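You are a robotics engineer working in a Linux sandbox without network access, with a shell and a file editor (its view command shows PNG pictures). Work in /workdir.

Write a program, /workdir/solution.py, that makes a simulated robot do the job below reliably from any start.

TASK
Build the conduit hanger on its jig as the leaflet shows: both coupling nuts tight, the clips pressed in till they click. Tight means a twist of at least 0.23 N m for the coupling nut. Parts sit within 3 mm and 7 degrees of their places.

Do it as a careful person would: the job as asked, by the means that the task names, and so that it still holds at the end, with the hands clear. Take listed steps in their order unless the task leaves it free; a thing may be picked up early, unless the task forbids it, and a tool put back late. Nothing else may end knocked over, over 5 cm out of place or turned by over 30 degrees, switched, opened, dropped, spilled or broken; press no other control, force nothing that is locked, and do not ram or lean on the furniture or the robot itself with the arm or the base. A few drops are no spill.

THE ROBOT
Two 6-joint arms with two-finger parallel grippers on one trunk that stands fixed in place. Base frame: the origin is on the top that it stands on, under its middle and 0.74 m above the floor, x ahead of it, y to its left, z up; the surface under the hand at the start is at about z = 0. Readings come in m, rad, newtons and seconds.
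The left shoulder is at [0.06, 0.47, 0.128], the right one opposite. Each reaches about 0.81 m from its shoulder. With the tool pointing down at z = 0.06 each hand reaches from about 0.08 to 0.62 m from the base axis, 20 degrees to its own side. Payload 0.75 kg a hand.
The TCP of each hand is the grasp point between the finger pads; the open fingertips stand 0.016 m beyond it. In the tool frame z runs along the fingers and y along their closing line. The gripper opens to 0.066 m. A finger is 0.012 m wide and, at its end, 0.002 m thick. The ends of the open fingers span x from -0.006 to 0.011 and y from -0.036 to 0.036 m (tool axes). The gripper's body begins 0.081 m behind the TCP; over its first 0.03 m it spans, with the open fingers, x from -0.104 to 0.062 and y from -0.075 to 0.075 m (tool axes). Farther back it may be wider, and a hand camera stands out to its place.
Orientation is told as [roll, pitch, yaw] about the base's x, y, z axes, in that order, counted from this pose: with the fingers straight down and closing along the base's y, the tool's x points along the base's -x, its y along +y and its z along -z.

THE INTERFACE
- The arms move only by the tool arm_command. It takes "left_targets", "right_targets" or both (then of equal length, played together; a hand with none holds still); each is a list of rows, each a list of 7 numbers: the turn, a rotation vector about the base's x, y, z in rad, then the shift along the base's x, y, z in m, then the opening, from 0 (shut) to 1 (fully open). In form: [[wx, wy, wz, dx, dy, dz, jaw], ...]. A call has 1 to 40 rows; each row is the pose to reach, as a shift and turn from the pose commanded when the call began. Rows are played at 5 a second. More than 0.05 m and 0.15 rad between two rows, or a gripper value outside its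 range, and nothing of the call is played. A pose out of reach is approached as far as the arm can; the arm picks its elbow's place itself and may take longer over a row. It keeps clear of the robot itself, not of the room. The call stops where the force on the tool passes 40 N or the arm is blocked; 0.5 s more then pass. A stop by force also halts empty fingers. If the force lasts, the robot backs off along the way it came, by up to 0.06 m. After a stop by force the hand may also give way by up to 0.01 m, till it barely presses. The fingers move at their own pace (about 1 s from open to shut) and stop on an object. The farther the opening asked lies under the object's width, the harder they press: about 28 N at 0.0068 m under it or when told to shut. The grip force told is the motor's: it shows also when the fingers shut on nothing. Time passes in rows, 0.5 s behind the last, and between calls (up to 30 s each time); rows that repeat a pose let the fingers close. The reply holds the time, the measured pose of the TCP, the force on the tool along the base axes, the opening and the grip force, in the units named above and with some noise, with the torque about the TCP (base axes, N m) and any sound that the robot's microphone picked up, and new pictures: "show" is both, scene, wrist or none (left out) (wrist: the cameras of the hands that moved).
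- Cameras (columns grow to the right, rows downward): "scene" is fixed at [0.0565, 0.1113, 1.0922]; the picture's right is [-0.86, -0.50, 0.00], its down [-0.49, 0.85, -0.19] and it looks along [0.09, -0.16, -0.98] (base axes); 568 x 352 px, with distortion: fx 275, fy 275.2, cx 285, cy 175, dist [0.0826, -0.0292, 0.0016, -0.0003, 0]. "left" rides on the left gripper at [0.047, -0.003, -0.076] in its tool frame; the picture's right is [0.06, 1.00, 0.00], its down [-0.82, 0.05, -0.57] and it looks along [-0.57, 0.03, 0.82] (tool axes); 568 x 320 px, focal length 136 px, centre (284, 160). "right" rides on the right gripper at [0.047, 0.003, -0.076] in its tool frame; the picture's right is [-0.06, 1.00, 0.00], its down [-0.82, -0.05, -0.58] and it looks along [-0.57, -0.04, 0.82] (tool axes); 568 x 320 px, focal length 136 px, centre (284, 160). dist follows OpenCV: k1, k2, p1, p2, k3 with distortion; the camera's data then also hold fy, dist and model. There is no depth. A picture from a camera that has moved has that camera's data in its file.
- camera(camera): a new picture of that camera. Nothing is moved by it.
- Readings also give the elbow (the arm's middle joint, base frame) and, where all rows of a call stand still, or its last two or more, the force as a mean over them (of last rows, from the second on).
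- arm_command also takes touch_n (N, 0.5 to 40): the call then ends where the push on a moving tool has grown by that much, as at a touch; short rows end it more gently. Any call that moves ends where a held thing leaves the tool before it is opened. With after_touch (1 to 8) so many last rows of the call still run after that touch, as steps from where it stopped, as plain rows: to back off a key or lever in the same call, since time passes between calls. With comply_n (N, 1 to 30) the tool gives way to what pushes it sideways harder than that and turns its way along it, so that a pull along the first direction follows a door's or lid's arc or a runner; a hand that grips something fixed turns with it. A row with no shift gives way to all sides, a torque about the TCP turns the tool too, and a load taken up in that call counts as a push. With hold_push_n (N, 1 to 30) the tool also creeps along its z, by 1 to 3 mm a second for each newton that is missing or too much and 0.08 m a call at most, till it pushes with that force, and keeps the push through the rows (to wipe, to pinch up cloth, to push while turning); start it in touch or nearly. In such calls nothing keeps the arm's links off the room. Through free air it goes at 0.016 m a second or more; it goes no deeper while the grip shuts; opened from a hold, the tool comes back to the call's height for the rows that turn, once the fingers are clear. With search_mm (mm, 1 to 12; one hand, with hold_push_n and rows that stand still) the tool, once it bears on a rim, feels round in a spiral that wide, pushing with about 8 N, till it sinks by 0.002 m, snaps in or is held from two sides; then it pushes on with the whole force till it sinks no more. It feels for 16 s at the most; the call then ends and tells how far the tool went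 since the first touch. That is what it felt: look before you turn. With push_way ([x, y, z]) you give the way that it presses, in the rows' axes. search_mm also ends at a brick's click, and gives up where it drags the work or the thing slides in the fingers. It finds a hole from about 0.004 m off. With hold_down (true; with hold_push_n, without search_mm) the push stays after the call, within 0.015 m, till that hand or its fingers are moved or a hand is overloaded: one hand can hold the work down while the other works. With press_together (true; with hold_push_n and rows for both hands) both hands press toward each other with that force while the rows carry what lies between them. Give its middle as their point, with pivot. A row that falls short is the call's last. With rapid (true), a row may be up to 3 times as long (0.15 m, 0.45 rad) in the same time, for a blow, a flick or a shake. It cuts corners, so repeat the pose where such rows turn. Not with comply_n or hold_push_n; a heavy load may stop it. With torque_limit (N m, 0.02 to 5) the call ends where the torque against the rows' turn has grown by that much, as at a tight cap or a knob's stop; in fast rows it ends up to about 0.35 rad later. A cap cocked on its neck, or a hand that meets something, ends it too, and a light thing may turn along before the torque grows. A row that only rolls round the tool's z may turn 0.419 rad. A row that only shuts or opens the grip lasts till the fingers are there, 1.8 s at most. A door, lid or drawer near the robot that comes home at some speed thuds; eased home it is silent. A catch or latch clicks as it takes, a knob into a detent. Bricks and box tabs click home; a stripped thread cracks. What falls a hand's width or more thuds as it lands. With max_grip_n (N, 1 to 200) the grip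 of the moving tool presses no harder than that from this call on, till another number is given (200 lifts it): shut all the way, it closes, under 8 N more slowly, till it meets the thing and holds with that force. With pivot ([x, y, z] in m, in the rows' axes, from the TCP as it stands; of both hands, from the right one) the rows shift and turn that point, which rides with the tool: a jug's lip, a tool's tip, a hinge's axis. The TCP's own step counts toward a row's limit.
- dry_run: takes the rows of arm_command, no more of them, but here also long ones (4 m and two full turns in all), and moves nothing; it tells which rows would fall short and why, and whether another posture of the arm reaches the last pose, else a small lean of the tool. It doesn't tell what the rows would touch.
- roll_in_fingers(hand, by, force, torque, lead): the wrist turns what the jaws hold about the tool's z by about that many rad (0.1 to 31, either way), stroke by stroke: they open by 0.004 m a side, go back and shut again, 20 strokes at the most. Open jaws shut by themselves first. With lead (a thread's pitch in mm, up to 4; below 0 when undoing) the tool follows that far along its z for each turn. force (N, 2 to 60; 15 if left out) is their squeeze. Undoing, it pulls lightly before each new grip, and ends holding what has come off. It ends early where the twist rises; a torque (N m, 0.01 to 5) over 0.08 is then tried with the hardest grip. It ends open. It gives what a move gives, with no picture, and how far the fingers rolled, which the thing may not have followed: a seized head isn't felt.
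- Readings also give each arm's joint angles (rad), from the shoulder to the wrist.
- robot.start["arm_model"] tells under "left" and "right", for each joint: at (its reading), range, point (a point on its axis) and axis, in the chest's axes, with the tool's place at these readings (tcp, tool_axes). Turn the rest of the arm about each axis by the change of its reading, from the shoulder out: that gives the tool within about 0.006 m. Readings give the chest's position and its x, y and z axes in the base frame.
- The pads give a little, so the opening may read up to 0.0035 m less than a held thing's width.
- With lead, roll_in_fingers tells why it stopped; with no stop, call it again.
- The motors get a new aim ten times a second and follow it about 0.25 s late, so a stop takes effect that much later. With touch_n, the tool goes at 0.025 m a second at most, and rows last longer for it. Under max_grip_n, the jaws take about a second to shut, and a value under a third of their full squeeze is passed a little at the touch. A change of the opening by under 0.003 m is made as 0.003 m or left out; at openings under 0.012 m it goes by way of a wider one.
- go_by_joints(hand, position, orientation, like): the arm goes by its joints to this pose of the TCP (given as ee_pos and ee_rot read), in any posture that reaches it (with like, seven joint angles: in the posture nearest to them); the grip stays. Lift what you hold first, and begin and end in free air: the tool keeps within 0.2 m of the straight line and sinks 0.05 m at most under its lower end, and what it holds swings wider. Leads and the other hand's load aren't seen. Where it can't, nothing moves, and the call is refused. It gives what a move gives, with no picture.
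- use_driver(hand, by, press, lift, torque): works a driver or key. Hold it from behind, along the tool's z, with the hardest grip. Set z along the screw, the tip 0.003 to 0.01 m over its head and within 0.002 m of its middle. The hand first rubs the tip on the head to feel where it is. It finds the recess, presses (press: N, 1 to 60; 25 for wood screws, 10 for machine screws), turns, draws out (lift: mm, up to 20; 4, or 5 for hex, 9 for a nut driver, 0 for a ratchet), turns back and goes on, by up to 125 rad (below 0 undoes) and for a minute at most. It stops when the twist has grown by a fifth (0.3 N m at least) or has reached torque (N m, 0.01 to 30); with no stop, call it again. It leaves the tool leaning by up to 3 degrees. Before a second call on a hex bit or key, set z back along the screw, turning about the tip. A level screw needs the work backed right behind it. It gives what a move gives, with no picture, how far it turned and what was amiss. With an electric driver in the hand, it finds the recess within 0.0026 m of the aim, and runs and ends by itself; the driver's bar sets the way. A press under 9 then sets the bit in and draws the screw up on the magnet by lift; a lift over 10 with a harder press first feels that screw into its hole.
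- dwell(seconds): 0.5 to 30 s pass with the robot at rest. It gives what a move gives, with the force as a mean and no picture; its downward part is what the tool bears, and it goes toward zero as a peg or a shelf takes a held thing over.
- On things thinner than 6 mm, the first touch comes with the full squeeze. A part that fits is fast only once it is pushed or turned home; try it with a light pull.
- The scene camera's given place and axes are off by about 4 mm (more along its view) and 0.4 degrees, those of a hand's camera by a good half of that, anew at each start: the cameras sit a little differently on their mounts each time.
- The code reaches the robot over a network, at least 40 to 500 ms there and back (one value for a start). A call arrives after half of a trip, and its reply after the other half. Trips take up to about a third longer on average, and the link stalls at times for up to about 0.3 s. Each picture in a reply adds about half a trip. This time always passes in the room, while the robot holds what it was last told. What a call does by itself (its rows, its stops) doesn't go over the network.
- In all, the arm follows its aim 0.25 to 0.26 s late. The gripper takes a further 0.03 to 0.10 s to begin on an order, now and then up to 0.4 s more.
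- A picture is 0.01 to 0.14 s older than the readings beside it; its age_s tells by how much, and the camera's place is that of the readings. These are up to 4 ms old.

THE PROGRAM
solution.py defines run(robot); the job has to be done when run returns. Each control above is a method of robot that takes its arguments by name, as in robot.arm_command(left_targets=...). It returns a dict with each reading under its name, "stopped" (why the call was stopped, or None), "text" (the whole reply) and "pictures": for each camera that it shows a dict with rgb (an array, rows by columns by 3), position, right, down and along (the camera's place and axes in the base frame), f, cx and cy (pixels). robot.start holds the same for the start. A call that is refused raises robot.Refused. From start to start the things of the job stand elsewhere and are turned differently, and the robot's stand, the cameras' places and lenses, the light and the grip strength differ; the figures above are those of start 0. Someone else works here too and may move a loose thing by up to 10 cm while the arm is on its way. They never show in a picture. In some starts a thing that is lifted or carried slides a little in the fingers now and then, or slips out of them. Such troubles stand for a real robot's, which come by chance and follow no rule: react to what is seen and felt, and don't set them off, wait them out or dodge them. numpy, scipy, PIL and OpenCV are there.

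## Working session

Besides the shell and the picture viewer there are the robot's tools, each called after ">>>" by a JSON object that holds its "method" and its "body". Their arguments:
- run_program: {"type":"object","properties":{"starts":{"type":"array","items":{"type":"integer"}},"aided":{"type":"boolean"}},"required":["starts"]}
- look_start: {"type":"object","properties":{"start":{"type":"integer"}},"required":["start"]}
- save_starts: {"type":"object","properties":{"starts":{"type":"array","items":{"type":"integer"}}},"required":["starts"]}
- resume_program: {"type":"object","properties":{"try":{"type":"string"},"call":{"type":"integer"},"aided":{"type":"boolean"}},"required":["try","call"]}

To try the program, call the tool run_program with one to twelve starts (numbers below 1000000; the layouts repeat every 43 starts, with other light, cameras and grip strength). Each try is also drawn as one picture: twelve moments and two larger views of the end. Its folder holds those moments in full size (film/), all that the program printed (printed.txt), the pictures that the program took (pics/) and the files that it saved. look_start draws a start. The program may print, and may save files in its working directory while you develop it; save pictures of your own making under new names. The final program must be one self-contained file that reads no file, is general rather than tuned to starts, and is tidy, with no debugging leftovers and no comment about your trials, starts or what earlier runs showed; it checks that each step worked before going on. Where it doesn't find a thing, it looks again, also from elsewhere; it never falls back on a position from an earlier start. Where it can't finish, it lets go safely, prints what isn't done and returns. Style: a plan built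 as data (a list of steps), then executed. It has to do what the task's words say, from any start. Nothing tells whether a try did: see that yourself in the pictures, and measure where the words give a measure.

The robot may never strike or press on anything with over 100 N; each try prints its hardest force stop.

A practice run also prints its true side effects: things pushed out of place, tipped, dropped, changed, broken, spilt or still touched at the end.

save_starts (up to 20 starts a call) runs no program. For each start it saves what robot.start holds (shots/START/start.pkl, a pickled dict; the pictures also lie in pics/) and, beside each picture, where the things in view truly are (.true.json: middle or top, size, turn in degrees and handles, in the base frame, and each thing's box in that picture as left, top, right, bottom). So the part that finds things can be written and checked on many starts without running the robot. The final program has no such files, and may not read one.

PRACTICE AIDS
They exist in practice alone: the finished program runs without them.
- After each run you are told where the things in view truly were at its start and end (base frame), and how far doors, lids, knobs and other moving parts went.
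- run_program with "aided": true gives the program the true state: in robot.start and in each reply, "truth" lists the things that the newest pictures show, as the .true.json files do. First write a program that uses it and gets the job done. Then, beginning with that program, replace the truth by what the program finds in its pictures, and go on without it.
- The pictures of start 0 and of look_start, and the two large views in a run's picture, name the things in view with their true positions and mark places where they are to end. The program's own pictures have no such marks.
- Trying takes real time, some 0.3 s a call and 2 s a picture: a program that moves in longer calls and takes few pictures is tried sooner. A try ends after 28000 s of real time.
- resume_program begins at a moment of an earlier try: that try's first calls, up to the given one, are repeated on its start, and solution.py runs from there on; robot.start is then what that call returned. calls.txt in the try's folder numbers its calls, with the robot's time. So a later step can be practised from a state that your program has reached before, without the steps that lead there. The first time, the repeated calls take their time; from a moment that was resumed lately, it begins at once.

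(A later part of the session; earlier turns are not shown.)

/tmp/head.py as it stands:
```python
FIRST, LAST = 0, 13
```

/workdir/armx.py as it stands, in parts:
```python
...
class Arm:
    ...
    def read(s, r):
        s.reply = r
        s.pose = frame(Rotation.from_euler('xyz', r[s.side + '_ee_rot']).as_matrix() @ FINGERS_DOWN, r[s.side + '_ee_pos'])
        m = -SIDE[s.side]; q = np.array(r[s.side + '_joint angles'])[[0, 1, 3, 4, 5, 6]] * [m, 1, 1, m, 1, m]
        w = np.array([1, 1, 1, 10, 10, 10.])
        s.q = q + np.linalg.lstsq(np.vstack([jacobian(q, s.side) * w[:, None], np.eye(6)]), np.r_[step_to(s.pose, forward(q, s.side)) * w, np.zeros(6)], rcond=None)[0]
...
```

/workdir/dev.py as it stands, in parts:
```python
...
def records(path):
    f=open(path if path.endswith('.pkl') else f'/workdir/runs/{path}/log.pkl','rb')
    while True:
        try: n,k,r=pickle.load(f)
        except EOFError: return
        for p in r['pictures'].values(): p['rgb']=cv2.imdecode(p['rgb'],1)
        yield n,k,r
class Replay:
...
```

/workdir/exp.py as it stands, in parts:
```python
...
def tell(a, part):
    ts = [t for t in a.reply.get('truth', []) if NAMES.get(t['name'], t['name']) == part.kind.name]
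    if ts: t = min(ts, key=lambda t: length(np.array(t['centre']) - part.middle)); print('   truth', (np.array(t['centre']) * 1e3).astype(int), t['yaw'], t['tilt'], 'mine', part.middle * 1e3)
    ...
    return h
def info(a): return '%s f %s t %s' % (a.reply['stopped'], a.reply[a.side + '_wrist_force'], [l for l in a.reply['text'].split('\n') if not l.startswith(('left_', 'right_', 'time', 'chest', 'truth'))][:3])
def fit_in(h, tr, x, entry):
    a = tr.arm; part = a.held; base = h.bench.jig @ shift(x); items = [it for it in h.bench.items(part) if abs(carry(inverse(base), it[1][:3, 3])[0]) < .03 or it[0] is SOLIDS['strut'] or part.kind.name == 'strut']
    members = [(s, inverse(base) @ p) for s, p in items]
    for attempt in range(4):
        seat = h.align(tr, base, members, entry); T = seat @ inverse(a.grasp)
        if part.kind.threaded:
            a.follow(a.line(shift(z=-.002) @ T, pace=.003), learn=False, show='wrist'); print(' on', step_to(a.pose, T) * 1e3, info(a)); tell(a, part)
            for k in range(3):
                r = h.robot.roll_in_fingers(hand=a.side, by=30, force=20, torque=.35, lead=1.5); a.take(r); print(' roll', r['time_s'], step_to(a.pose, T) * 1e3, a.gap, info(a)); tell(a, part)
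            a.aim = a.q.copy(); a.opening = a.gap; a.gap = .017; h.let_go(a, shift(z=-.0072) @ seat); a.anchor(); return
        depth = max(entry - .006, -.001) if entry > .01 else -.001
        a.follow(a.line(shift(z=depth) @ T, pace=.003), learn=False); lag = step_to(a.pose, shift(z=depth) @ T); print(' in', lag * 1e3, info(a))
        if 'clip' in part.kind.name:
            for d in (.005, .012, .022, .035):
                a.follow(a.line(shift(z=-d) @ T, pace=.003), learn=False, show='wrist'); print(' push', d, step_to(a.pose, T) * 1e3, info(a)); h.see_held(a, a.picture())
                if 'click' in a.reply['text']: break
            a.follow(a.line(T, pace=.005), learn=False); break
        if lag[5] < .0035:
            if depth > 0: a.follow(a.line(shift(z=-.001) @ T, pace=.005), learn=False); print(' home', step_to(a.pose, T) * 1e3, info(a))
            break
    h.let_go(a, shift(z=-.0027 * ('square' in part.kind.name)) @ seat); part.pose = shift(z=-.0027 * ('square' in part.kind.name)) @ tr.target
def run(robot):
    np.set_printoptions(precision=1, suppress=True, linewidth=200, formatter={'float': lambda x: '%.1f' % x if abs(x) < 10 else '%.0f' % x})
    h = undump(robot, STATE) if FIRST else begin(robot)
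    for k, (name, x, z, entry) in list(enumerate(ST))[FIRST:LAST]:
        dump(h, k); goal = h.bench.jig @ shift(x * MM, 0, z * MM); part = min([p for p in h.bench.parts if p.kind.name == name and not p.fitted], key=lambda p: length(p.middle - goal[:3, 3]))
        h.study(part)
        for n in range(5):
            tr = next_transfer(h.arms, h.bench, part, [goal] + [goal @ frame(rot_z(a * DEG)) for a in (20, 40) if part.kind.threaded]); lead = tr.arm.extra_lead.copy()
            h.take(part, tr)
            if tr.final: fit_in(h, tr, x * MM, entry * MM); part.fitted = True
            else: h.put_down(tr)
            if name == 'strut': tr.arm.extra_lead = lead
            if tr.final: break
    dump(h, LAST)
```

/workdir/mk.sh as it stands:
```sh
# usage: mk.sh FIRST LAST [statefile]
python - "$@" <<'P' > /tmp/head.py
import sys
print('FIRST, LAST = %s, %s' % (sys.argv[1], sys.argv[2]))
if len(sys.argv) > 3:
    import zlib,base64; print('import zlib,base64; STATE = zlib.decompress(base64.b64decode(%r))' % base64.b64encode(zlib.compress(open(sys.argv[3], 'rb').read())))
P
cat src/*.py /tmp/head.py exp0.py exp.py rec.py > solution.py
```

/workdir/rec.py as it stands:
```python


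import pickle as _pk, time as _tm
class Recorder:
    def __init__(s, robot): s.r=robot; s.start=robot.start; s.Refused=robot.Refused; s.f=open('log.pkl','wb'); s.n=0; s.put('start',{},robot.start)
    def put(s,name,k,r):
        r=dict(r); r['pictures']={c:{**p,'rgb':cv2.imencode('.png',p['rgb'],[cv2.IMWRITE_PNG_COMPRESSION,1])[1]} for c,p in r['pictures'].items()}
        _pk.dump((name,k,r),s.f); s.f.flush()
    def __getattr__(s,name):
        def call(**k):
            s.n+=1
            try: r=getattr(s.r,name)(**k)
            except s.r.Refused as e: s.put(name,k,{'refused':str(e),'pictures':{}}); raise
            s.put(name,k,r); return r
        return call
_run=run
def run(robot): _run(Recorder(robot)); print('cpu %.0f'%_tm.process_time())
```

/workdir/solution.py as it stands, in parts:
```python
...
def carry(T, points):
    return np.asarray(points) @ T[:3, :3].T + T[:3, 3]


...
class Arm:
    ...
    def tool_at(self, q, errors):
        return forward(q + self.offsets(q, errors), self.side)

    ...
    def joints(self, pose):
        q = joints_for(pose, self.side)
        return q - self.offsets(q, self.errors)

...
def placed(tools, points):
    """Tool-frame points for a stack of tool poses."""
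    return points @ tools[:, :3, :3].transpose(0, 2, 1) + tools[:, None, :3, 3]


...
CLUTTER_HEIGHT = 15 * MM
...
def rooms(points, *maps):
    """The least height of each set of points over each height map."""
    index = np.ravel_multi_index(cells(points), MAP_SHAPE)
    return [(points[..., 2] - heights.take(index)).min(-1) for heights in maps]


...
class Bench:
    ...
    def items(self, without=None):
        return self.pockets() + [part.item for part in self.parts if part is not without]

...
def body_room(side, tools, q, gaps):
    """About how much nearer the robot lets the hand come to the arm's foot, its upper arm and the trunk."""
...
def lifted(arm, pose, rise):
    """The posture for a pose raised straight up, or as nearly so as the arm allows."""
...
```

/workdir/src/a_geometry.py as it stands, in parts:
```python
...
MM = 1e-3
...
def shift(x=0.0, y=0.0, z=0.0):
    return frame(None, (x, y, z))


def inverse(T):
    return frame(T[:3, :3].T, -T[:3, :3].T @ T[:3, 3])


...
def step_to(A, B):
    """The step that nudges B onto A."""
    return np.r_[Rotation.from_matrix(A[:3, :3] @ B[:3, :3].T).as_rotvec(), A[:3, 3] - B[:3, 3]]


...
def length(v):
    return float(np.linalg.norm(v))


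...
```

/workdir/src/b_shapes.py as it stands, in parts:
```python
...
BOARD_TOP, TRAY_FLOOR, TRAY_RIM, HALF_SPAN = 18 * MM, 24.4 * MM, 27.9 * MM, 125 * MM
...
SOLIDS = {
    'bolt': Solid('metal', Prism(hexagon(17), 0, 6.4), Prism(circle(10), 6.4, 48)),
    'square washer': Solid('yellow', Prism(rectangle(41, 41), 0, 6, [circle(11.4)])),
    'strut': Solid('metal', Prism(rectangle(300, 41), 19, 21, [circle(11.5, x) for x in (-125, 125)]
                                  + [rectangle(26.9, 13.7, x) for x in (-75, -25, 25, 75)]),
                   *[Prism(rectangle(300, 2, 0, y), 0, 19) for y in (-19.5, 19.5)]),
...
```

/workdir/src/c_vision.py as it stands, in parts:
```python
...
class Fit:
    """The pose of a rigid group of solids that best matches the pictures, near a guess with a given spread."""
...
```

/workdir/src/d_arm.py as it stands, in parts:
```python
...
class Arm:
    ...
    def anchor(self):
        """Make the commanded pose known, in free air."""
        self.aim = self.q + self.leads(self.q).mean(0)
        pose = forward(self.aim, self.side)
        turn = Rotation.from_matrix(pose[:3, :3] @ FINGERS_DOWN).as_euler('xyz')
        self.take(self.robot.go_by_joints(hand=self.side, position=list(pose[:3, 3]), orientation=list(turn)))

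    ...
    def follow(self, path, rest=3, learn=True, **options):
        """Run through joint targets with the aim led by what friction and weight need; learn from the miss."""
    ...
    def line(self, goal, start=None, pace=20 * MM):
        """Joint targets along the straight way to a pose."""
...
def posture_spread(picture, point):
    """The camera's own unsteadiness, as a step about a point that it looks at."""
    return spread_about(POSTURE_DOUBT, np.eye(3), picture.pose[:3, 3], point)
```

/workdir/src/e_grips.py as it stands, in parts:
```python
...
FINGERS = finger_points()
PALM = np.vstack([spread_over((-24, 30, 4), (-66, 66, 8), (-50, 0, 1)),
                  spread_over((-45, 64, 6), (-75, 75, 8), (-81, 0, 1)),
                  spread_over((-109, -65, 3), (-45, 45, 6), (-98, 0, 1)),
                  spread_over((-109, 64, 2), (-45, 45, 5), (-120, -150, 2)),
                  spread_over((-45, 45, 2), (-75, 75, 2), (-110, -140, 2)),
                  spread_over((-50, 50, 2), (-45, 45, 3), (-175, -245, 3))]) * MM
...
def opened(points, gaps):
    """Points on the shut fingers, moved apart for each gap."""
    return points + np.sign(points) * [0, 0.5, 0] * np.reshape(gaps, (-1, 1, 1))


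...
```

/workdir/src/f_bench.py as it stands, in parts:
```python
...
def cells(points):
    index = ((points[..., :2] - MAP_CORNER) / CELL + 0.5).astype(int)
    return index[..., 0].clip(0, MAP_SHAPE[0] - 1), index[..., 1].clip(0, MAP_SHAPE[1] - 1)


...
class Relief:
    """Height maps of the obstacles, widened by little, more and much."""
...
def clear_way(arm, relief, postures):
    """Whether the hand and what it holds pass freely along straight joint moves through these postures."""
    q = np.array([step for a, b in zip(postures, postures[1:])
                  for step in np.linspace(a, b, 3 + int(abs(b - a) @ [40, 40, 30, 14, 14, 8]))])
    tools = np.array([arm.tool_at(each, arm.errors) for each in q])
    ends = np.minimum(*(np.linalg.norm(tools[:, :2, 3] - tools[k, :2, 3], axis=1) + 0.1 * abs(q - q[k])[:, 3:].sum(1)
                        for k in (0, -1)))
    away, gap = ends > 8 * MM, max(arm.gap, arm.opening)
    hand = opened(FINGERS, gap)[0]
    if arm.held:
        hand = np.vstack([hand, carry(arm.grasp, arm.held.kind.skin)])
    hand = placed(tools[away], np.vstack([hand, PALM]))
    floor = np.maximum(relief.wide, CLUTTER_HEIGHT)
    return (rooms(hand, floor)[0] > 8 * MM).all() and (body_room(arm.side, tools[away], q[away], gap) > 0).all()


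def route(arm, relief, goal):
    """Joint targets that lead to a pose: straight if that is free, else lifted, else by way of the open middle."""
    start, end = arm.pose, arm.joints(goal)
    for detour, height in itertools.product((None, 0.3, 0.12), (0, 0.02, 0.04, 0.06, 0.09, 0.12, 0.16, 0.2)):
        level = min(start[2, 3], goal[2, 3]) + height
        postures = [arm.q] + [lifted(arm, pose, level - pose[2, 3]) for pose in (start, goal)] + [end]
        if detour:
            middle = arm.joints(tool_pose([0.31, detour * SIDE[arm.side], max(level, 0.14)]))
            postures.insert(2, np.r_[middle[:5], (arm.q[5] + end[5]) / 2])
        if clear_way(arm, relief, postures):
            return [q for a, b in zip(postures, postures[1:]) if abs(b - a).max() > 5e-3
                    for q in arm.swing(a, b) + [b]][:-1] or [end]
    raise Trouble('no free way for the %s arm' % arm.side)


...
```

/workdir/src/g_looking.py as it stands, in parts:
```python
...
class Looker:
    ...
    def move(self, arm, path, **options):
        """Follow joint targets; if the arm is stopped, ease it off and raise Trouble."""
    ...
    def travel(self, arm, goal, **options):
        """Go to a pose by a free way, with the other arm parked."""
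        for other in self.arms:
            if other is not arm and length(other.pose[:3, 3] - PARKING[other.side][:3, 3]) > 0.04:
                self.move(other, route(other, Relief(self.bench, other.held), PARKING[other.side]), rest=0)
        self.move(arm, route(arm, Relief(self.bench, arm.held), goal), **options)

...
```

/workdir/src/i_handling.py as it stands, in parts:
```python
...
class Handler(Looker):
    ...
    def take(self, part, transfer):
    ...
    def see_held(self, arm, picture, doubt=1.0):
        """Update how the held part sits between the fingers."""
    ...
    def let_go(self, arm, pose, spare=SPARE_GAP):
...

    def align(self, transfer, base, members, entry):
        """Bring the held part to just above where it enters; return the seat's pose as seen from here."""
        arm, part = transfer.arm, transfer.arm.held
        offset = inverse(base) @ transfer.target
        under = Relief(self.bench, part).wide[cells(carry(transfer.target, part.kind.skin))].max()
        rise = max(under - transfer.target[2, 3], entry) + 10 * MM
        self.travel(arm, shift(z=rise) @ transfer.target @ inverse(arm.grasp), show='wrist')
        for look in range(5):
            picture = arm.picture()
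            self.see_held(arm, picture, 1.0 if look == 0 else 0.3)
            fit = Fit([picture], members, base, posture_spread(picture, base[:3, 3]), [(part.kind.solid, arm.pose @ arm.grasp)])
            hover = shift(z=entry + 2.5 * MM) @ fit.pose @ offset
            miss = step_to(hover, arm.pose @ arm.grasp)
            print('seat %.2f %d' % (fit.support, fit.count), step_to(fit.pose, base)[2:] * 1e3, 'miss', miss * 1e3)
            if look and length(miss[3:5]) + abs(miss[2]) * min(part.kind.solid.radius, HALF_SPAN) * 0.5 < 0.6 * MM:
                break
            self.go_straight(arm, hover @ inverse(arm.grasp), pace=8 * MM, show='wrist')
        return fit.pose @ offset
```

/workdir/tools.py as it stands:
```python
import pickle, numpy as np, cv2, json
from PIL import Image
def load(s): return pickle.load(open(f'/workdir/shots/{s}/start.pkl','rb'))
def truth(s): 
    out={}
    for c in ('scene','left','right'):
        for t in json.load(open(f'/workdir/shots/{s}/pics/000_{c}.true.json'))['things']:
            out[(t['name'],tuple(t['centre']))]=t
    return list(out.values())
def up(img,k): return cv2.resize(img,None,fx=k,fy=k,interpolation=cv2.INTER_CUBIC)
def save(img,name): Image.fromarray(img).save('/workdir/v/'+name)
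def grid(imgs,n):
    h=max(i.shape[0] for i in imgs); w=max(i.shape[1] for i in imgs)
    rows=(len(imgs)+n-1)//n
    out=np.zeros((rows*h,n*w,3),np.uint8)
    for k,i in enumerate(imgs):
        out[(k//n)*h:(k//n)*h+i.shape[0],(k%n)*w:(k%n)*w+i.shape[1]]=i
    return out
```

```bash
cd /workdir; head -30 runs/017_start0/printed.txt | cut -c1-220; cat dev.py; cat plan_test.py
```

```text
0.71 0.73 0.77 0.79 0.73 0.67 [-3.3 3.4 -11 -14 4.9 -34]
0.74 0.73 0.78 0.72 0.63 [-4.7 -7.6 7.0 -24 41 12]
== step 0 call 17 cpu 11
study bolt 0 0.67 0.60 0.60 [-3.6 -5.9 -12 0.2 -0.1 0.1] 0.4906088246676613
 take left pitch 0 w 10 0.51 [-0.5 -1.0 -18 0.6 0.6 -0.1] miss [-0.8 -0.6 -0.2] gap 8.0
  held 0.56 49 [-2.6 -25 0.7 -1.0 0.1 -0.1] seat 0.38 584 [0.2 0.0 0.2 0.4] miss [23 1.4 -0.3 -0.6 0.7 -12]
  held 0.56 48 [-0.0 -4.0 0.0 -0.2 0.0 -0.0] seat 0.33 590 [-1.2 -0.4 0.2 0.9] miss [8.8 0.5 -2.2 -0.5 0.7 0.9]
  held 0.48 46 [-0.1 -3.2 -0.1 -0.2 0.0 -0.0] seat 0.36 579 [-1.2 -0.3 -1.0 1.0] miss [4.3 -3.4 -2.1 0.3 -0.6 0.9]
  held 0.53 46 [-0.2 -1.6 -0.0 -0.0 0.0 -0.0] seat 0.31 590 [-0.4 -0.2 0.2 0.9] miss [3.3 -0.3 6.6 0.4 1.5 -0.1]
  held 0.58 44 [-0.2 -4.6 -0.0 -0.2 0.0 -0.0] seat 0.36 554 [-1.1 -0.2 -0.9 1.1] miss [-1.0 1.2 0.9 -0.3 -1.4 0.4]
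 in [0.8 -0.7 -2.0 -0.0 0.1 1.1] None f [1.1, -1.6, 1.4] t ["left joints allow a turn about the tool's z of: [2.269, -3.665]"]
 left 0.75 [-1.6 -0.2 -22 0.0 1.1 -0.1]
   truth [280 175  42] 26.0 0 mine [278 170 43]
== step 1 call 33 cpu 17
study bolt 0 0.63 0.59 0.62 [-1.5 -5.4 -36 0.1 -0.0 0.1] 0.17790898701456534
 take left pitch -15 w 10 0.58 [-0.5 -0.6 -20 0.3 0.2 -0.0] miss [-0.7 -0.5 -0.2] gap 8.0
  held 0.69 21 [-0.2 1.3 0.3 -0.5 0.0 -0.3] seat 0.52 228 [1.7 0.2 -0.4 -0.2] miss [-4.9 -5.8 3.6 2.3 -2.2 -8.0]
  held 0.51 21 [0.1 0.5 -0.0 0.1 0.0 0.1] seat 0.52 233 [1.3 0.5 -0.4 -0.0] miss [4.7 0.8 -7.5 -1.7 0.4 -0.5]
  held 0.46 21 [0.0 -0.0 0.0 0.0 0.0 0.0] seat 0.50 219 [2.6 0.1 -0.5 -0.2] miss [1.4 2.0 5.3 -0.2 0.7 0.5]
  held 0.42 21 [0.1 -3.8 0.0 0.0 0.0 0.1] seat 0.48 259 [1.8 0.2 -0.6 -0.1] miss [-7.6 -1.3 0.6 -0.5 -1.1 1.8]
  held 0.43 21 [0.1 -0.5 0.0 -0.0 0.0 -0.0] seat 0.53 237 [1.8 0.4 -0.5 -0.1] miss [1.8 -5.3 -3.2 1.5 0.7 0.2]
 in [-9.7 -2.1 5.7 0.4 -2.1 4.9] None f [1.5, -0.3, 8.0] t ["left joints allow a turn about the tool's z of: [5.585, -0.349]"]
  held 0.62 16 [-0.1 -27 0.1 -1.9 -0.0 -0.9] seat 0.50 225 [2.3 0.3 -0.6 -0.2] miss [-27 1.8 4.3 -0.6 -1.8 -13]
  held 0.50 16 [-0.0 6.6 0.0 -0.0 0.0 -0.1] seat 0.53 206 [1.4 0.4 -0.6 -0.1] miss [2.3 -4.8 -1.7 0.6 0.0 0.8]
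  held 0.51 16 [-0.0 4.0 0.0 0.0 -0.0 -0.0] seat 0.55 198 [2.0 0.4 -0.6 -0.1] miss [6.3 -2.2 -0.7 0.6 0.2 0.5]
  held 0.41 18 [-0.0 6.9 0.0 0.0 -0.0 -0.1] seat 0.55 201 [0.9 0.4 -0.5 0.0] miss [13 -2.3 -1.6 0.7 0.5 0.5]
  held 0.48 16 [-0.0 -3.2 -0.0 0.1 -0.0 0.1] seat 0.53 174 [0.8 0.5 -0.5 -0.0] miss [-6.7 3.7 -2.6 -0.1 -0.0 -0.6]
 in [-1.6 2.9 5.3 0.1 -0.5 3.7] None f [0.7, -3.3, 7.7] t ["left joints allow a turn about the tool's z of: [5.585, -0.349]"]
  held 0.62 16 [-0.0 -5.3 0.1 -0.2 0.0 -0.1] seat 0.52 221 [1.8 0.3 -0.6 -0.2] miss [-14 -2.6 -4.1 0.7 -1.5 -10]
  held 0.45 16 [-0.1 -4.0 0.0 0.1 -0.0 0.1] seat 0.54 225 [0.4 0.3 -0.5 -0.2] miss [-4.1 1.1 4.0 -0.3 -1.1 1.1]
import sys,glob,pickle,os
os.environ.setdefault('OMP_NUM_THREADS','1'); os.environ.setdefault('OPENBLAS_NUM_THREADS','1')
for f in sorted(glob.glob('/workdir/src/*.py')): exec(compile(open(f).read(),f,'exec'))
from tools import save,grid,up,truth,load
np.set_printoptions(linewidth=200,suppress=True,precision=2)
def overlay(p,items,k=3,roi=None,gamma=1,others=()):
    im=cv2.resize((255*(p.rgb/255.)**gamma).astype(np.uint8),None,fx=k,fy=k,interpolation=cv2.INTER_CUBIC); b=inverse(p.pose); sc=[(s,b@T) for s,T in items]; al=[]
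    for it in sc:
        pts,n,sd=visible_edges(p,it,sc+[(s,b@T) for s,T in others],1.5); al.append(p.pixels(pts))
        for u,s in zip(al[-1],sd): cv2.circle(im,tuple(np.round(((u+.5)*k-.5)*16).astype(int)),12,(255,0,0) if s else (255,0,255),-1,cv2.LINE_AA,4)
    if roi is not None and np.isscalar(roi):
        c=p.project(carry(items[0][1],items[0][0].centre)); x=int(np.clip(c[0]-roi/2,0,568-roi)); y=int(np.clip(c[1]-roi/2,0,320-roi)); roi=(x,y,x+roi,y+roi)
    if roi is not None: im=im[roi[1]*k:roi[3]*k,roi[0]*k:roi[2]*k]
    return im
def at(x,y,z,yaw): return frame(rot_z(yaw*DEG),[x,y,z])
def records(path):
    f=open(path if path.endswith('.pkl') else f'/workdir/runs/{path}/log.pkl','rb')
    while True:
        try: n,k,r=pickle.load(f)
        except EOFError: return
        for p in r['pictures'].values(): p['rgb']=cv2.imdecode(p['rgb'],1)
        yield n,k,r
class Replay:
    class Refused(Exception): pass
    def __init__(s,path): s.it=records(path); s.start=next(s.it)[2]; s.n=0
    def __getattr__(s,name):
        def call(**k):
            try: n,k0,r=next(s.it)
            except StopIteration: raise SystemExit('log ends')
            s.n+=1; s.last=r
            if n!=name: raise SystemExit(f'replay differs at {s.n}: {n} {name}')
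            if 'refused' in r: raise s.Refused(r['refused'])
            return r
        return call
from dev import *
import time
NAMES={'hex bolt':'bolt','slotted strut':'strut','small conduit clip':'small clip','large conduit clip':'large clip'}
class FakeArm(Arm):
    def __init__(s,side): s.side=side; s.errors=np.zeros(14); s.held=None; s.gap=s.opening=.066; s.q=joints_for(tool_pose([.27,.45*SIDE[side],.22]),side)
def true_parts(T):
    out=[]
    for t in T:
        n=NAMES.get(t['name'],t['name'])
        if n in KINDS:
            k=KINDS[n]; lying=t['tilt']>45; yaw=t['yaw']*DEG+(np.pi/2 if lying else 0)
            r=k.rests[1 if lying else 0]; out.append(Part(k,frame(rot_z(yaw),[*t['centre'][:2],max(0,t['centre'][2]-carry(r,k.solid.centre)[2]) if (lying or 'square' in n) else 0])@r))
    return out
def true_bench(s):
    T=truth(s); b=Bench(); b.parts=true_parts(T)
    for t in T:
        P=frame(rot_z(t['yaw']*DEG),t['centre'])
        if 'leaflet' in t['name']: b.stand_leaflet(P@frame(rot_z(np.pi/2)))
        if t['name'] in('spanner','clip holder'): b.clutter|=footprint(carry(P,np.c_[rectangle(*t['size'][:2]),np.zeros(4)]))
    return b

ST=[('bolt',-125,18),('bolt',125,18),('square washer',-125,27.1),('square washer',125,27.1),('strut',0,30.4),('saddle washer',-125,40.8),('saddle washer',125,40.8),('coupling nut',-125,60),('coupling nut',125,60),('small clip',-75,42.4),('large clip',-25,42.4),('large clip',25,42.4),('small clip',75,42.4)]
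if __name__=='__main__':
  J=pickle.load(open('jigs.pkl','rb')); tot=0
  for s in eval(sys.argv[1]):
    b=true_bench(s); b.jig=frame(rot_z(J[s][2]*DEG),[*J[s][:2],0]); arms=[FakeArm(x) for x in SIDE]; out=[]; t0=time.time()
    for name,x,z in ST:
        goal=b.jig@shift(x*MM,0,z*MM); ps=[p for p in b.parts if p.kind.name==name and not p.fitted]
        if not ps: out.append('?'); continue
        p=min(ps,key=lambda p:length(p.middle-goal[:3,3])); txt=''
        for n in range(6):
            try: tr=next_transfer(arms,b,p,[goal]+([goal@frame(rot_z(a*DEG)) for a in (20,40)] if p.kind.threaded else []))
            except Trouble as e: txt+='FAIL:%s(%.2f,%.2f)'%(name,*p.middle[:2]); break
            a=tr.arm; tot+=1; txt+=a.side[0].upper()+'*'*int(tr.skewed)
            try:
                T=tr.source@inverse(tr.grasp); a.gap=a.opening=tr.width+SPARE_GAP; route(a,Relief(b),T@shift(z=-BACK_OFF)); a.q=a.joints(shift(z=.03)@T); a.held=p; a.grasp=tr.grasp; a.gap=a.opening=tr.width
                T=tr.target@inverse(tr.grasp); route(a,Relief(b,p),shift(z=.05 if tr.final else .03)@T); a.q=a.joints(T@shift(z=-BACK_OFF))
            except Trouble as e: txt+='!way'
            a.held=None; p.pose=tr.target
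            if tr.final: break
        p.pose=goal; p.fitted=True; out.append(txt)
    print(s,' '.join(out),'%.0fs'%(time.time()-t0),flush=True)
  print(tot)
```

View /workdir/start0/pics/000_scene.png

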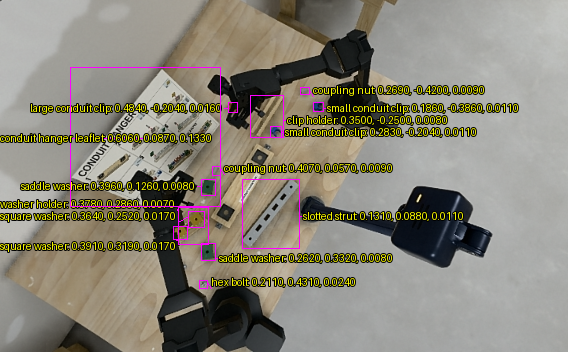

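```bash
cd /workdir; cat > t17.py <<'E'
from dev import *
for i,(n,k,r) in enumerate(records('017_start0')):
    if 36<=i<=66 or 22<=i<=33:
        ts=[t for t in r.get('truth',[]) if t['name']=='hex bolt' and abs(t['centre'][0]-.28)<.02]
        print(i,n,len(k.get('left_targets',[])),list(r['pictures']),r['left_ee_pos'],r['left_wrist_force'],[(t['centre'],t['yaw'],t['tilt']) for t in ts] if r['pictures'] else '')
print(r['truth'][0])
E
python t17.py
```

```text
22 arm_command 7 [] [0.3098, 0.4177, 0.0432] [1.5, -0.5, 2.2] 
23 arm_command 1 [] [0.3095, 0.4179, 0.0429] [0.3, 0.4, 5.1] 
24 arm_command 3 [] [0.3099, 0.4182, 0.062] [1.0, 0.4, -4.1] 
25 arm_command 13 ['left'] [0.2826, 0.1734, 0.0819] [-2.1, 3.1, -0.6] [([0.281, 0.175, 0.063], 26.0, 0)]
26 arm_command 5 ['left'] [0.2822, 0.1728, 0.0696] [0.5, 0.2, 1.8] [([0.28, 0.175, 0.051], 26.0, 1)]
27 arm_command 4 ['left'] [0.2816, 0.1728, 0.0697] [-2.3, 3.1, -1.5] [([0.28, 0.175, 0.052], 26.0, 1)]
28 arm_command 4 ['left'] [0.2815, 0.1718, 0.0706] [-2.0, 3.5, -0.7] [([0.28, 0.174, 0.052], 26.0, 2)]
29 arm_command 4 ['left'] [0.2821, 0.1735, 0.0702] [2.3, -3.7, -2.1] [([0.28, 0.176, 0.052], 26.0, 2)]
30 arm_command 4 ['left'] [0.2812, 0.1721, 0.0698] [-2.6, 4.7, -1.2] [([0.279, 0.174, 0.052], 26.0, 2)]
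31 arm_command 7 [] [0.2818, 0.1723, 0.0619] [1.1, -1.6, 1.4] 
32 arm_command 1 [] [0.2816, 0.1728, 0.0607] [1.5, -2.1, 2.3] 
33 arm_command 7 ['left'] [0.2818, 0.1711, 0.1062] [0.5, 0.6, -2.1] [([0.28, 0.175, 0.042], 26.0, 0)]
36 arm_command 9 ['left'] [0.2272, 0.4284, 0.0862] [-2.9, 0.3, -1.2] [([0.28, 0.175, 0.042], 26.0, 0)]
37 arm_command 7 [] [0.2154, 0.4308, 0.0431] [0.8, -0.3, 2.6] 
38 arm_command 1 [] [0.2153, 0.4309, 0.0429] [0.4, 0.6, 5.1] 
39 arm_command 3 [] [0.2151, 0.4306, 0.0625] [0.1, 0.2, -3.7] 
40 arm_command 24 ['left'] [0.2804, -0.0692, 0.0773] [-0.8, 1.5, 1.1] [([0.28, 0.175, 0.042], 26.0, 0), ([0.278, -0.074, 0.06], -95.0, 1)]
41 arm_command 5 ['left'] [0.2844, -0.0712, 0.07] [0.2, -1.6, 1.8] [([0.28, 0.175, 0.042], 26.0, 0), ([0.282, -0.076, 0.052], -94.0, 0)]
42 arm_command 4 ['left'] [0.2825, -0.0717, 0.0689] [-4.2, 6.5, -2.2] [([0.28, 0.175, 0.042], 26.0, 0), ([0.28, -0.076, 0.051], -95.0, 0)]
43 arm_command 4 ['left'] [0.283, -0.0702, 0.0677] [3.9, -8.5, -0.9] [([0.28, 0.175, 0.042], 26.0, 0), ([0.281, -0.075, 0.05], -95.0, 1)]
44 arm_command 4 ['left'] [0.2813, -0.0715, 0.0693] [1.2, -3.6, -2.7] [([0.28, 0.175, 0.042], 26.0, 0), ([0.279, -0.076, 0.051], -95.0, 1)]
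45 arm_command 4 ['left'] [0.2833, -0.0706, 0.0699] [0.4, 0.1, -3.2] [([0.28, 0.175, 0.042], 26.0, 0), ([0.281, -0.075, 0.052], -95.0, 0)]
46 arm_command 7 [] [0.283, -0.073, 0.0645] [1.5, -0.3, 8.0] 
47 arm_command 5 ['left'] [0.2831, -0.0713, 0.0819] [2.2, -4.7, -0.6] [([0.28, 0.175, 0.042], 26.0, 0), ([0.281, -0.075, 0.064], -97.0, 4)]
48 arm_command 5 ['left'] [0.2822, -0.0721, 0.0682] [3.4, -6.4, 0.2] [([0.28, 0.175, 0.042], 26.0, 0), ([0.28, -0.076, 0.051], -97.0, 3)]
49 arm_command 4 ['left'] [0.2821, -0.0723, 0.0685] [-2.8, 5.8, -0.6] [([0.28, 0.175, 0.042], 26.0, 0), ([0.28, -0.077, 0.051], -97.0, 3)]
50 arm_command 4 ['left'] [0.282, -0.0725, 0.0685] [-1.7, 4.1, 0.0] [([0.28, 0.175, 0.042], 26.0, 0), ([0.28, -0.077, 0.051], -97.0, 3)]
51 arm_command 4 ['left'] [0.2826, -0.0727, 0.0697] [-3.7, 7.9, -1.6] [([0.28, 0.175, 0.042], 26.0, 0), ([0.28, -0.077, 0.052], -97.0, 4)]
52 arm_command 7 [] [0.2827, -0.0728, 0.0628] [0.7, -3.3, 7.7] 
53 arm_command 5 ['left'] [0.282, -0.0717, 0.0793] [0.3, 0.2, -3.0] [([0.28, 0.175, 0.042], 26.0, 0), ([0.28, -0.075, 0.062], -96.0, 4)]
54 arm_command 5 ['left'] [0.2827, -0.0712, 0.0677] [0.0, -1.4, 1.4] [([0.28, 0.175, 0.042], 26.0, 0), ([0.28, -0.075, 0.05], -96.0, 4)]
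55 arm_command 4 ['left'] [0.2823, -0.0736, 0.0705] [1.0, -1.3, -2.2] [([0.28, 0.175, 0.042], 26.0, 0), ([0.28, -0.078, 0.053], -96.0, 3)]
56 arm_command 4 ['left'] [0.2822, -0.0723, 0.0687] [-2.8, 6.9, -2.1] [([0.28, 0.175, 0.042], 26.0, 0), ([0.28, -0.076, 0.052], -96.0, 4)]
57 arm_command 7 [] [0.2824, -0.0732, 0.0626] [-0.1, -1.0, 6.3] 
58 arm_command 5 ['left'] [0.2818, -0.0714, 0.0809] [0.4, 0.7, -3.5] [([0.28, 0.175, 0.042], 26.0, 0), ([0.28, -0.075, 0.064], -96.0, 4)]
59 arm_command 5 ['left'] [0.2827, -0.0731, 0.0688] [0.6, -1.4, 1.0] [([0.28, 0.175, 0.042], 26.0, 0), ([0.28, -0.077, 0.052], -96.0, 4)]
60 arm_command 4 ['left'] [0.2827, -0.0731, 0.0679] [-2.8, 5.7, -1.7] [([0.28, 0.175, 0.042], 26.0, 0), ([0.281, -0.077, 0.051], -96.0, 4)]
61 arm_command 4 ['left'] [0.2824, -0.0719, 0.068] [0.0, -1.6, -3.2] [([0.28, 0.175, 0.042], 26.0, 0), ([0.28, -0.076, 0.051], -96.0, 5)]
62 arm_command 4 ['left'] [0.2829, -0.0738, 0.07] [3.7, -8.5, 0.0] [([0.28, 0.175, 0.042], 26.0, 0), ([0.281, -0.078, 0.053], -96.0, 4)]
63 arm_command 4 ['left'] [0.2825, -0.0724, 0.0667] [0.0, 2.1, 0.7] [([0.28, 0.175, 0.042], 26.0, 0), ([0.28, -0.076, 0.049], -96.0, 4)]
64 arm_command 6 [] [0.2824, -0.0745, 0.0625] [0.3, -0.6, 6.3] 
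65 arm_command 1 [] [0.2826, -0.0747, 0.0607] [0.6, -1.6, 1.6] 
66 arm_command 7 ['left'] [0.2832, -0.0621, 0.1054] [0.0, -0.7, -2.1] [([0.28, 0.175, 0.042], 26.0, 0), ([0.28, -0.075, 0.042], -90.0, 0)]
{'name': 'slotted strut', 'centre': [0.129, 0.091, 0.024], 'size': [0.3, 0.041, 0.021], 'yaw': -98.0, 'tilt': 1, 'foot_top_z': [0.012, 0.036]}
```

```bash
cd /workdir; cat > rp.py <<'E'
"""usage: rp.py RUN CALL  -- replays solution.py against a log from that call on"""
import sys,pickle,cv2,os
os.environ['OMP_NUM_THREADS']='1'; os.environ['OPENBLAS_NUM_THREADS']='1'
from dev import records, Replay
def replay(run,call=0,file='/workdir/solution.py'):
    r=Replay(run)
    for _ in range(call): r.start=next(r.it)[2]
    os.makedirs('/tmp/rp',exist_ok=True); os.chdir('/tmp/rp')
    g={'__name__':'sol'}; exec(compile(open(file).read(),file,'exec'),g)
    try: g['_run'](r)
    except BaseException as e:
        tb=e.__traceback__; fr=[]
        while tb: fr.append(tb.tb_frame); tb=tb.tb_next
        print('ENDED',repr(e),[f.f_code.co_name for f in fr]); os.chdir('/workdir'); return g,{f.f_code.co_name:f.f_locals for f in fr}
    os.chdir('/workdir'); return g,{}
if __name__=='__main__': replay(sys.argv[1],int(sys.argv[2]))
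E
sh mk.sh 4 13 runs/017_start0/state4.pkl; cat > t18.py <<'E'
from rp import *
g,L=replay('017_start0',90); globals().update({k:v for k,v in g.items() if k[0]!='_'})
l=L['route']; arm,relief,goal=l['arm'],l['relief'],l['goal']; print(arm.q,arm.joints(goal),arm.pose,goal)
for lv in (.08,.12,.2):
    ps=[arm.q]+[lifted(arm,p,lv-p[2,3]) for p in (arm.pose,goal)]+[arm.joints(goal)]
    q=np.array([s for a,b in zip(ps,ps[1:]) for s in np.linspace(a,b,6)]); T=np.array([arm.tool_at(e,arm.errors) for e in q])
    print(lv,T[:,2,3]*1e3,'\n',rooms(placed(T,carry(arm.grasp,arm.held.kind.skin)),np.maximum(relief.wide,CLUTTER_HEIGHT))[0]*1e3,'\n',body_room('left',T,q,.041)*1e3)
E
python t18.py
```

```text
== step 4 call 0 cpu 2
study strut 0 0.70 0.66 0.67 [1.1 5.3 0.0 -0.1 0.0 -0.0] -0.3022893658414963
 take left pitch -30 w 41 0.83 [-5.4 0.6 1.2 0.0 -0.0 0.5] miss [-0.4 -0.7 0.7] gap 40.9
ENDED Trouble('no free way for the left arm') ['replay', 'run', 'fit_in', 'align', 'travel', 'route']
[-1.3 0.1 2.3 -0.6 0.4 -2.1] [-1.0 0.2 1.9 -0.4 0.7 -2.2] [[-0.1 -1.0 -0.1 0.1]
 [-0.9 0.2 -0.5 0.1]
 [0.5 0.0 -0.9 0.0]
 [0.0 0.0 0.0 1.0]] [[-0.0 -1.0 -0.0 0.3]
 [-0.9 0.0 -0.5 0.1]
 [0.5 0.0 -0.9 0.1]
 [0.0 0.0 0.0 1.0]]
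0.08 [39 47 55 64 72 80 80 85 90 94 97 100 100 100 100 100 100 100] 
 [-2.0 6.6 15 23 31 39 39 45 49 39 6.6 10 10 10 10 10 10 10] 
 [75 74 73 73 74 75 75 86 102 118 140 166 166 166 166 166 166 166]
0.12 [39 55 71 88 104 120 120 122 123 123 122 120 120 116 112 108 104 100] 
 [-2.0 15 32 48 64 79 79 81 82 68 31 30 30 26 22 18 14 10] 
 [75 72 71 71 72 75 75 86 103 118 140 166 166 166 166 166 166 166]
0.2 [39 70 103 135 168 200 200 202 203 203 202 200 200 180 160 140 120 100] 
 [-2.0 29 60 93 127 159 159 161 163 149 111 110 110 89 69 49 29 10] 
 [75 67 63 64 67 75 75 86 103 118 140 166 166 166 166 166 166 166]
```

```bash
cd /workdir; python - <<'E'
import re
s=open('src/f_bench.py').read()
a=s.index("    ends = np.minimum(*("); b=s.index("def route(")
s=s[:a]+'''    gap = max(arm.gap, arm.opening)
    hand = opened(FINGERS, gap)[0]
    if arm.held:
        hand = np.vstack([hand, carry(arm.grasp, arm.held.kind.skin)])
    hand = placed(tools, np.vstack([hand, PALM]))
    room, body = rooms(hand, np.maximum(relief.wide, CLUTTER_HEIGHT))[0], body_room(arm.side, tools, q, gap)
    drifts = [np.linalg.norm((hand - hand[k])[..., :2], axis=2).max(1) for k in (0, -1)]
    needed = np.min([room[k] - 3 * MM + drift for k, drift in zip((0, -1), drifts)], 0).clip(None, 8 * MM)
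    return (room > needed).all() and (body > min(0, body[0] - 2 * MM, body[-1] - 2 * MM)).all()


'''+s[b:]
open('src/f_bench.py','w').write(s)
s=open('src/i_handling.py').read()
a=s.index("    def align(")
s=s[:a]+'''    def sight_seat(self, arm, base, members, doubt):
        """Update the held part's grasp from a picture, and return the pose of what it is to sit on."""
        picture, solid = arm.picture(), arm.held.kind.solid
        self.see_held(arm, picture, doubt)
        spread = posture_spread(picture, base[:3, 3]) * (9 if solid.radius > 0.1 else 1)
        fit = Fit([picture], members, base, spread, [(solid, arm.pose @ arm.grasp)])
        print('seat %.2f %d' % (fit.support, fit.count), step_to(fit.pose, base)[2:] * 1e3)
        return fit.pose

    def hover(self, arm, pose, **options):
        """Bring the held part to a pose, always from above, so that the joints' friction acts the same way."""
        goal, reach = pose @ inverse(arm.grasp), min(arm.held.kind.solid.radius, HALF_SPAN)
        above = shift(z=7 * MM) @ goal
        for _ in range(4):
            self.move(arm, arm.line(above, pace=8 * MM) + arm.line(goal, above, pace=4 * MM), **options)
            miss = step_to(pose, arm.pose @ arm.grasp)
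            print('   hover', miss * 1e3)
            if length(miss[3:5]) + 0.6 * reach * abs(miss[2]) < 0.7 * MM and abs(miss[5]) < 1.2 * MM:
                break
'''
open('src/i_handling.py','w').write(s)
s=open('exp.py').read()
a=s.index("def info(a)"); b=s.index("def run(robot)")
s=s[:a]+'''def info(a): return '%s f %s t %s' % (a.reply['stopped'], a.reply[a.side + '_wrist_force'], [l for l in a.reply['text'].split('\\n') if not l.startswith(('left_', 'right_', 'time', 'chest', 'truth', 'left joints', 'right joints', 'picture'))][:3])
def fit_in(h, tr, x, entry):
    a = tr.arm; part = a.held; base = h.bench.jig @ shift(x); items = [it for it in h.bench.items(part) if abs(carry(inverse(base), it[1][:3, 3])[0]) < .03 or it[0] is SOLIDS['strut'] or part.kind.name == 'strut' and abs(carry(inverse(base), it[1][:3, 3])[1]) < .03]
    members = [(s, inverse(base) @ p) for s, p in items]; offset = inverse(base) @ tr.target
    under = Relief(h.bench, part).wide[cells(carry(tr.target, part.kind.skin))].max()
    h.travel(a, shift(z=max(under - tr.target[2, 3], entry) + 12 * MM) @ tr.target @ inverse(a.grasp), show='wrist')
    seat = h.sight_seat(a, base, members, 1.0) @ offset
    a.follow(a.line(shift(z=entry + .005) @ seat @ inverse(a.grasp), pace=.006), show='wrist')
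    for attempt in range(8):
        if attempt % 2 == 0: seat = h.sight_seat(a, base, members, .4) @ offset; tell(a, part)
        h.hover(a, shift(z=entry + .003) @ seat); T = seat @ inverse(a.grasp)
        if part.kind.threaded:
            a.follow(a.line(shift(z=-.002) @ T, pace=.003), learn=False, show='wrist'); print(' on', step_to(a.pose, T) * 1e3, info(a)); tell(a, part); print('call', h.robot.n)
            for k in range(3):
                r = h.robot.roll_in_fingers(hand=a.side, by=30, force=20, torque=.35, lead=1.5); a.take(r); print(' roll', r['time_s'], step_to(a.pose, T) * 1e3, a.gap, info(a)); tell(a, part)
            a.aim = a.q.copy(); a.opening = a.gap; a.gap = .017; h.let_go(a, shift(z=-.0072) @ seat); a.anchor(); return
        depth = max(entry - .006, -.001)
        a.follow(a.line(shift(z=depth) @ T, pace=.003), learn=False, show='wrist'); lag = step_to(a.pose, shift(z=depth) @ T); print(' in', lag * 1e3, info(a)); tell(a, part)
        if 'clip' in part.kind.name:
            print('call', h.robot.n)
            for d in (.003, .010, .018, .028, .040):
                a.follow(a.line(shift(z=-d) @ T, pace=.003), learn=False, show='wrist'); print(' push', d, step_to(a.pose, T) * 1e3, info(a)); h.see_held(a, a.picture()); tell(a, part)
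                if 'click' in a.reply['text']: break
            a.follow(a.line(T, pace=.005), learn=False); break
        if lag[5] < .0022:
            if depth > 0: a.follow(a.line(shift(z=-.001) @ T, pace=.005), learn=False); print(' home', step_to(a.pose, T) * 1e3, info(a))
            break
    h.let_go(a, shift(z=-.0027 * ('square' in part.kind.name)) @ seat); part.pose = shift(z=-.0027 * ('square' in part.kind.name)) @ tr.target
'''+s[b:]
open('exp.py','w').write(s)
E
sh mk.sh 4 10 runs/017_start0/state4.pkl; python rp.py 017_start0 90 | tail -3
```

```text
study strut 0 0.70 0.66 0.67 [1.1 5.3 0.0 -0.1 0.0 -0.0] -0.3022893658414963
 take left pitch -30 w 41 0.83 [-5.4 0.6 1.2 0.0 -0.0 0.5] miss [-0.4 -0.7 0.7] gap 40.9
ENDED SystemExit('log ends') ['replay', 'run', 'fit_in', 'travel', 'move', 'follow', 'play', 'call']
```

>>> {"method": "resume_program", "body": {"try": "017_start0", "call": 90, "aided": true}}

```text
start 0: the program ran to its end; ended at 854 s after 126 calls; force stops 1, the hardest at 42 N; side effects: none; picture: runs/018_start0/film.png
truly, at the start (base frame, m): slotted strut middle [0.131, 0.088, 0.011], turned -98.0 degrees; hex bolt middle [0.309, 0.42, 0.024], turned 68.0 degrees; square washer middle [0.391, 0.319, 0.017], turned -112.0 degrees; saddle washer middle [0.262, 0.332, 0.008], turned 40.0 degrees; hex bolt middle [0.211, 0.431, 0.024], turned 157.0 degrees; square washer middle [0.364, 0.252, 0.017], turned -112.0 degrees; saddle washer middle [0.396, 0.126, 0.008], turned -161.0 degrees; coupling nut middle [0.269, -0.42, 0.009], turned -135.0 degrees; coupling nut middle [0.407, 0.057, 0.009], turned -84.0 degrees; small conduit clip middle [0.186, -0.386, 0.011], turned -65.0 degrees; large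 conduit clip middle [0.424, -0.301, 0.014], turned 132.0 degrees; large conduit clip middle [0.484, -0.204, 0.016], turned 31.0 degrees; small conduit clip middle [0.283, -0.204, 0.011], turned -102.0 degrees; washer holder middle [0.378, 0.286, 0.007], turned -112.0 degrees; clip holder middle [0.35, -0.25, 0.008], turned -90.0 degrees; conduit hanger leaflet middle [0.606, 0.087, 0.133], turned -93.0 degrees
truly, at the end (base frame, m): slotted strut middle [0.28, 0.049, 0.041], turned -90.0 degrees; square washer middle [0.28, -0.075, 0.027], turned -179.0 degrees; saddle washer middle [0.28, -0.075, 0.049], turned 90.0 degrees; hex bolt middle [0.28, -0.075, 0.042], turned -91.0 degrees; saddle washer middle [0.281, 0.175, 0.049], turned 90.0 degrees; coupling nut middle [0.28, -0.075, 0.079], turned -28.0 degrees; coupling nut middle [0.28, 0.175, 0.072], turned 122.0 degrees; small conduit clip middle [0.186, -0.386, 0.011], turned -65.0 degrees; large conduit clip middle [0.424, -0.301, 0.014], turned 132.0 degrees; large conduit clip middle [0.484, -0.204, 0.016], turned 31.0 degrees; small conduit clip middle [0.281, 0.124, 0.061], turned -90.0 degrees; washer holder middle [0.378, 0.285, 0.007], turned -112.0 degrees; conduit hanger leaflet middle [0.606, 0.087, 0.133], turned -93.0 degrees; clip holder middle [0.35, -0.25, 0.008], turned -90.0 degrees; spanner middle [0.459, -0.273, 0.005], turned -94.0 degrees
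d hold nothing']
   truth [280 -75  79] -29.0 180 mine [260 -424 15]
 roll 771.8 [-2.5 2.0 -109 2.2 3.3 18] 0.0 the jaws are shut, and hold nothing f [0.8, -0.5, 1.3] t ['fingers rolled: 0.0', 'strokes: 0', 'stopped: the jaws are shut, and hold nothing']
   truth [280 -75  79] -29.0 180 mine [260 -424 15]
 left 0.47 [-0.4 0.4 -4.6 2.5 -0.5 0.2]
   truth [280 -75  79] -29.0 180 mine [274 -80 72]
== step 9 call 99 cpu 41
study small clip 1 0.71 0.40 0.42 [23 113 1.9 -1.0 0.3 -1.4] 11.950957901277427
 take right pitch -15 w 31 0.39 [0.6 0.6 8.5 -1.1 0.4 -0.1] miss [0.6 -0.4 0.9] gap 29.7
  held 0.29 177 [0.2 55 -2.0 0.4 0.0 -0.5]  left 0.37 [0.7 -0.0 -8.5 -0.3 -2.4 -0.0]
   truth [406   3  11] -179.0 90 mine [400 -0.0 11]
 take left pitch 45 w 31 0.54 [0.2 0.3 -25 0.5 -1.4 0.0] miss [-0.4 -0.3 0.6] gap 30.1
  held 0.56 147 [1.1 5.3 -0.8 0.1 -0.0 1.0] seat 0.47 255 [-1.8 -0.3 -0.4 0.2]
  held 0.58 141 [0.1 -3.7 -0.1 -0.1 0.0 -0.0] seat 0.40 316 [-0.8 -0.4 -0.4 0.4]
   truth [281 124  75] -90.0 1 mine [401 -3.7 11]
   hover [4.2 -2.7 1.0 -0.1 -0.5 0.3]
 in [-1.3 5.4 1.0 -0.3 -0.2 -2.3] None f [-2.5, 1.1, 1.0] t []
   truth [280 125  63] -90.0 2 mine [401 -3.7 11]
call 118
 push 0.003 [-3.9 7.2 -2.7 -0.2 -0.1 -0.0] None f [1.5, 1.4, 7.8] t []
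  held 0.58 148 [0.1 -7.1 0.6 -0.2 -0.0 0.2]    truth [280 125  62] -90.0 2 mine [401 -3.7 11]
 push 0.01 [-10 5.8 -4.7 -0.2 -1.0 -0.5] None f [1.5, 1.5, 17.1] t []
  held 0.65 126 [2.2 -3.9 1.8 -0.2 -0.1 0.2]    truth [280 124  62] -90.0 1 mine [401 -3.7 11]
 push 0.018 [-18 7.9 -2.7 0.3 -0.2 -1.6] None f [1.6, 5.7, 26.2] t ['heard: snap']
  held 0.60 128 [-1.8 -10 1.9 0.1 0.0 -0.7]    truth [281 124  61] -90.0 1 mine [401 -3.7 11]
 push 0.028 [-30 5.3 3.4 0.2 -0.4 -5.2] None f [-2.8, 7.5, 28.5] t []
  held 0.62 132 [-0.7 14 0.1 2.2 0.0 -0.7]    truth [281 124  61] -90.0 0 mine [401 -3.7 11]
 push 0.04 [-32 7.6 6.0 0.5 -0.4 -5.9] stopped in row 13 (left hand): the force on the tool passed its limit at 42 N (the readings are from after the stop); the commanded pose is now the measured one f [0.1, 0.4, 1.1] t ['stops so far: 1, the hardest at 42 N', 'stopped in row 13 (left hand): the force on the tool passed its limit at 42 N (the readings are from after the stop); the commanded pose is now the measured one']
  held 0.62 133 [0.9 -9.0 1.4 0.6 -0.1 -0.8]    truth [281 124  61] -90.0 1 mine [401 -3.7 11]
 left 0.68 [0.1 -0.5 3.5 0.2 -0.5 -0.1]
   truth [281 124  61] -90.0 0 mine [277 120 61]
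== step 10 call 126 cpu 47
cpu 47
```

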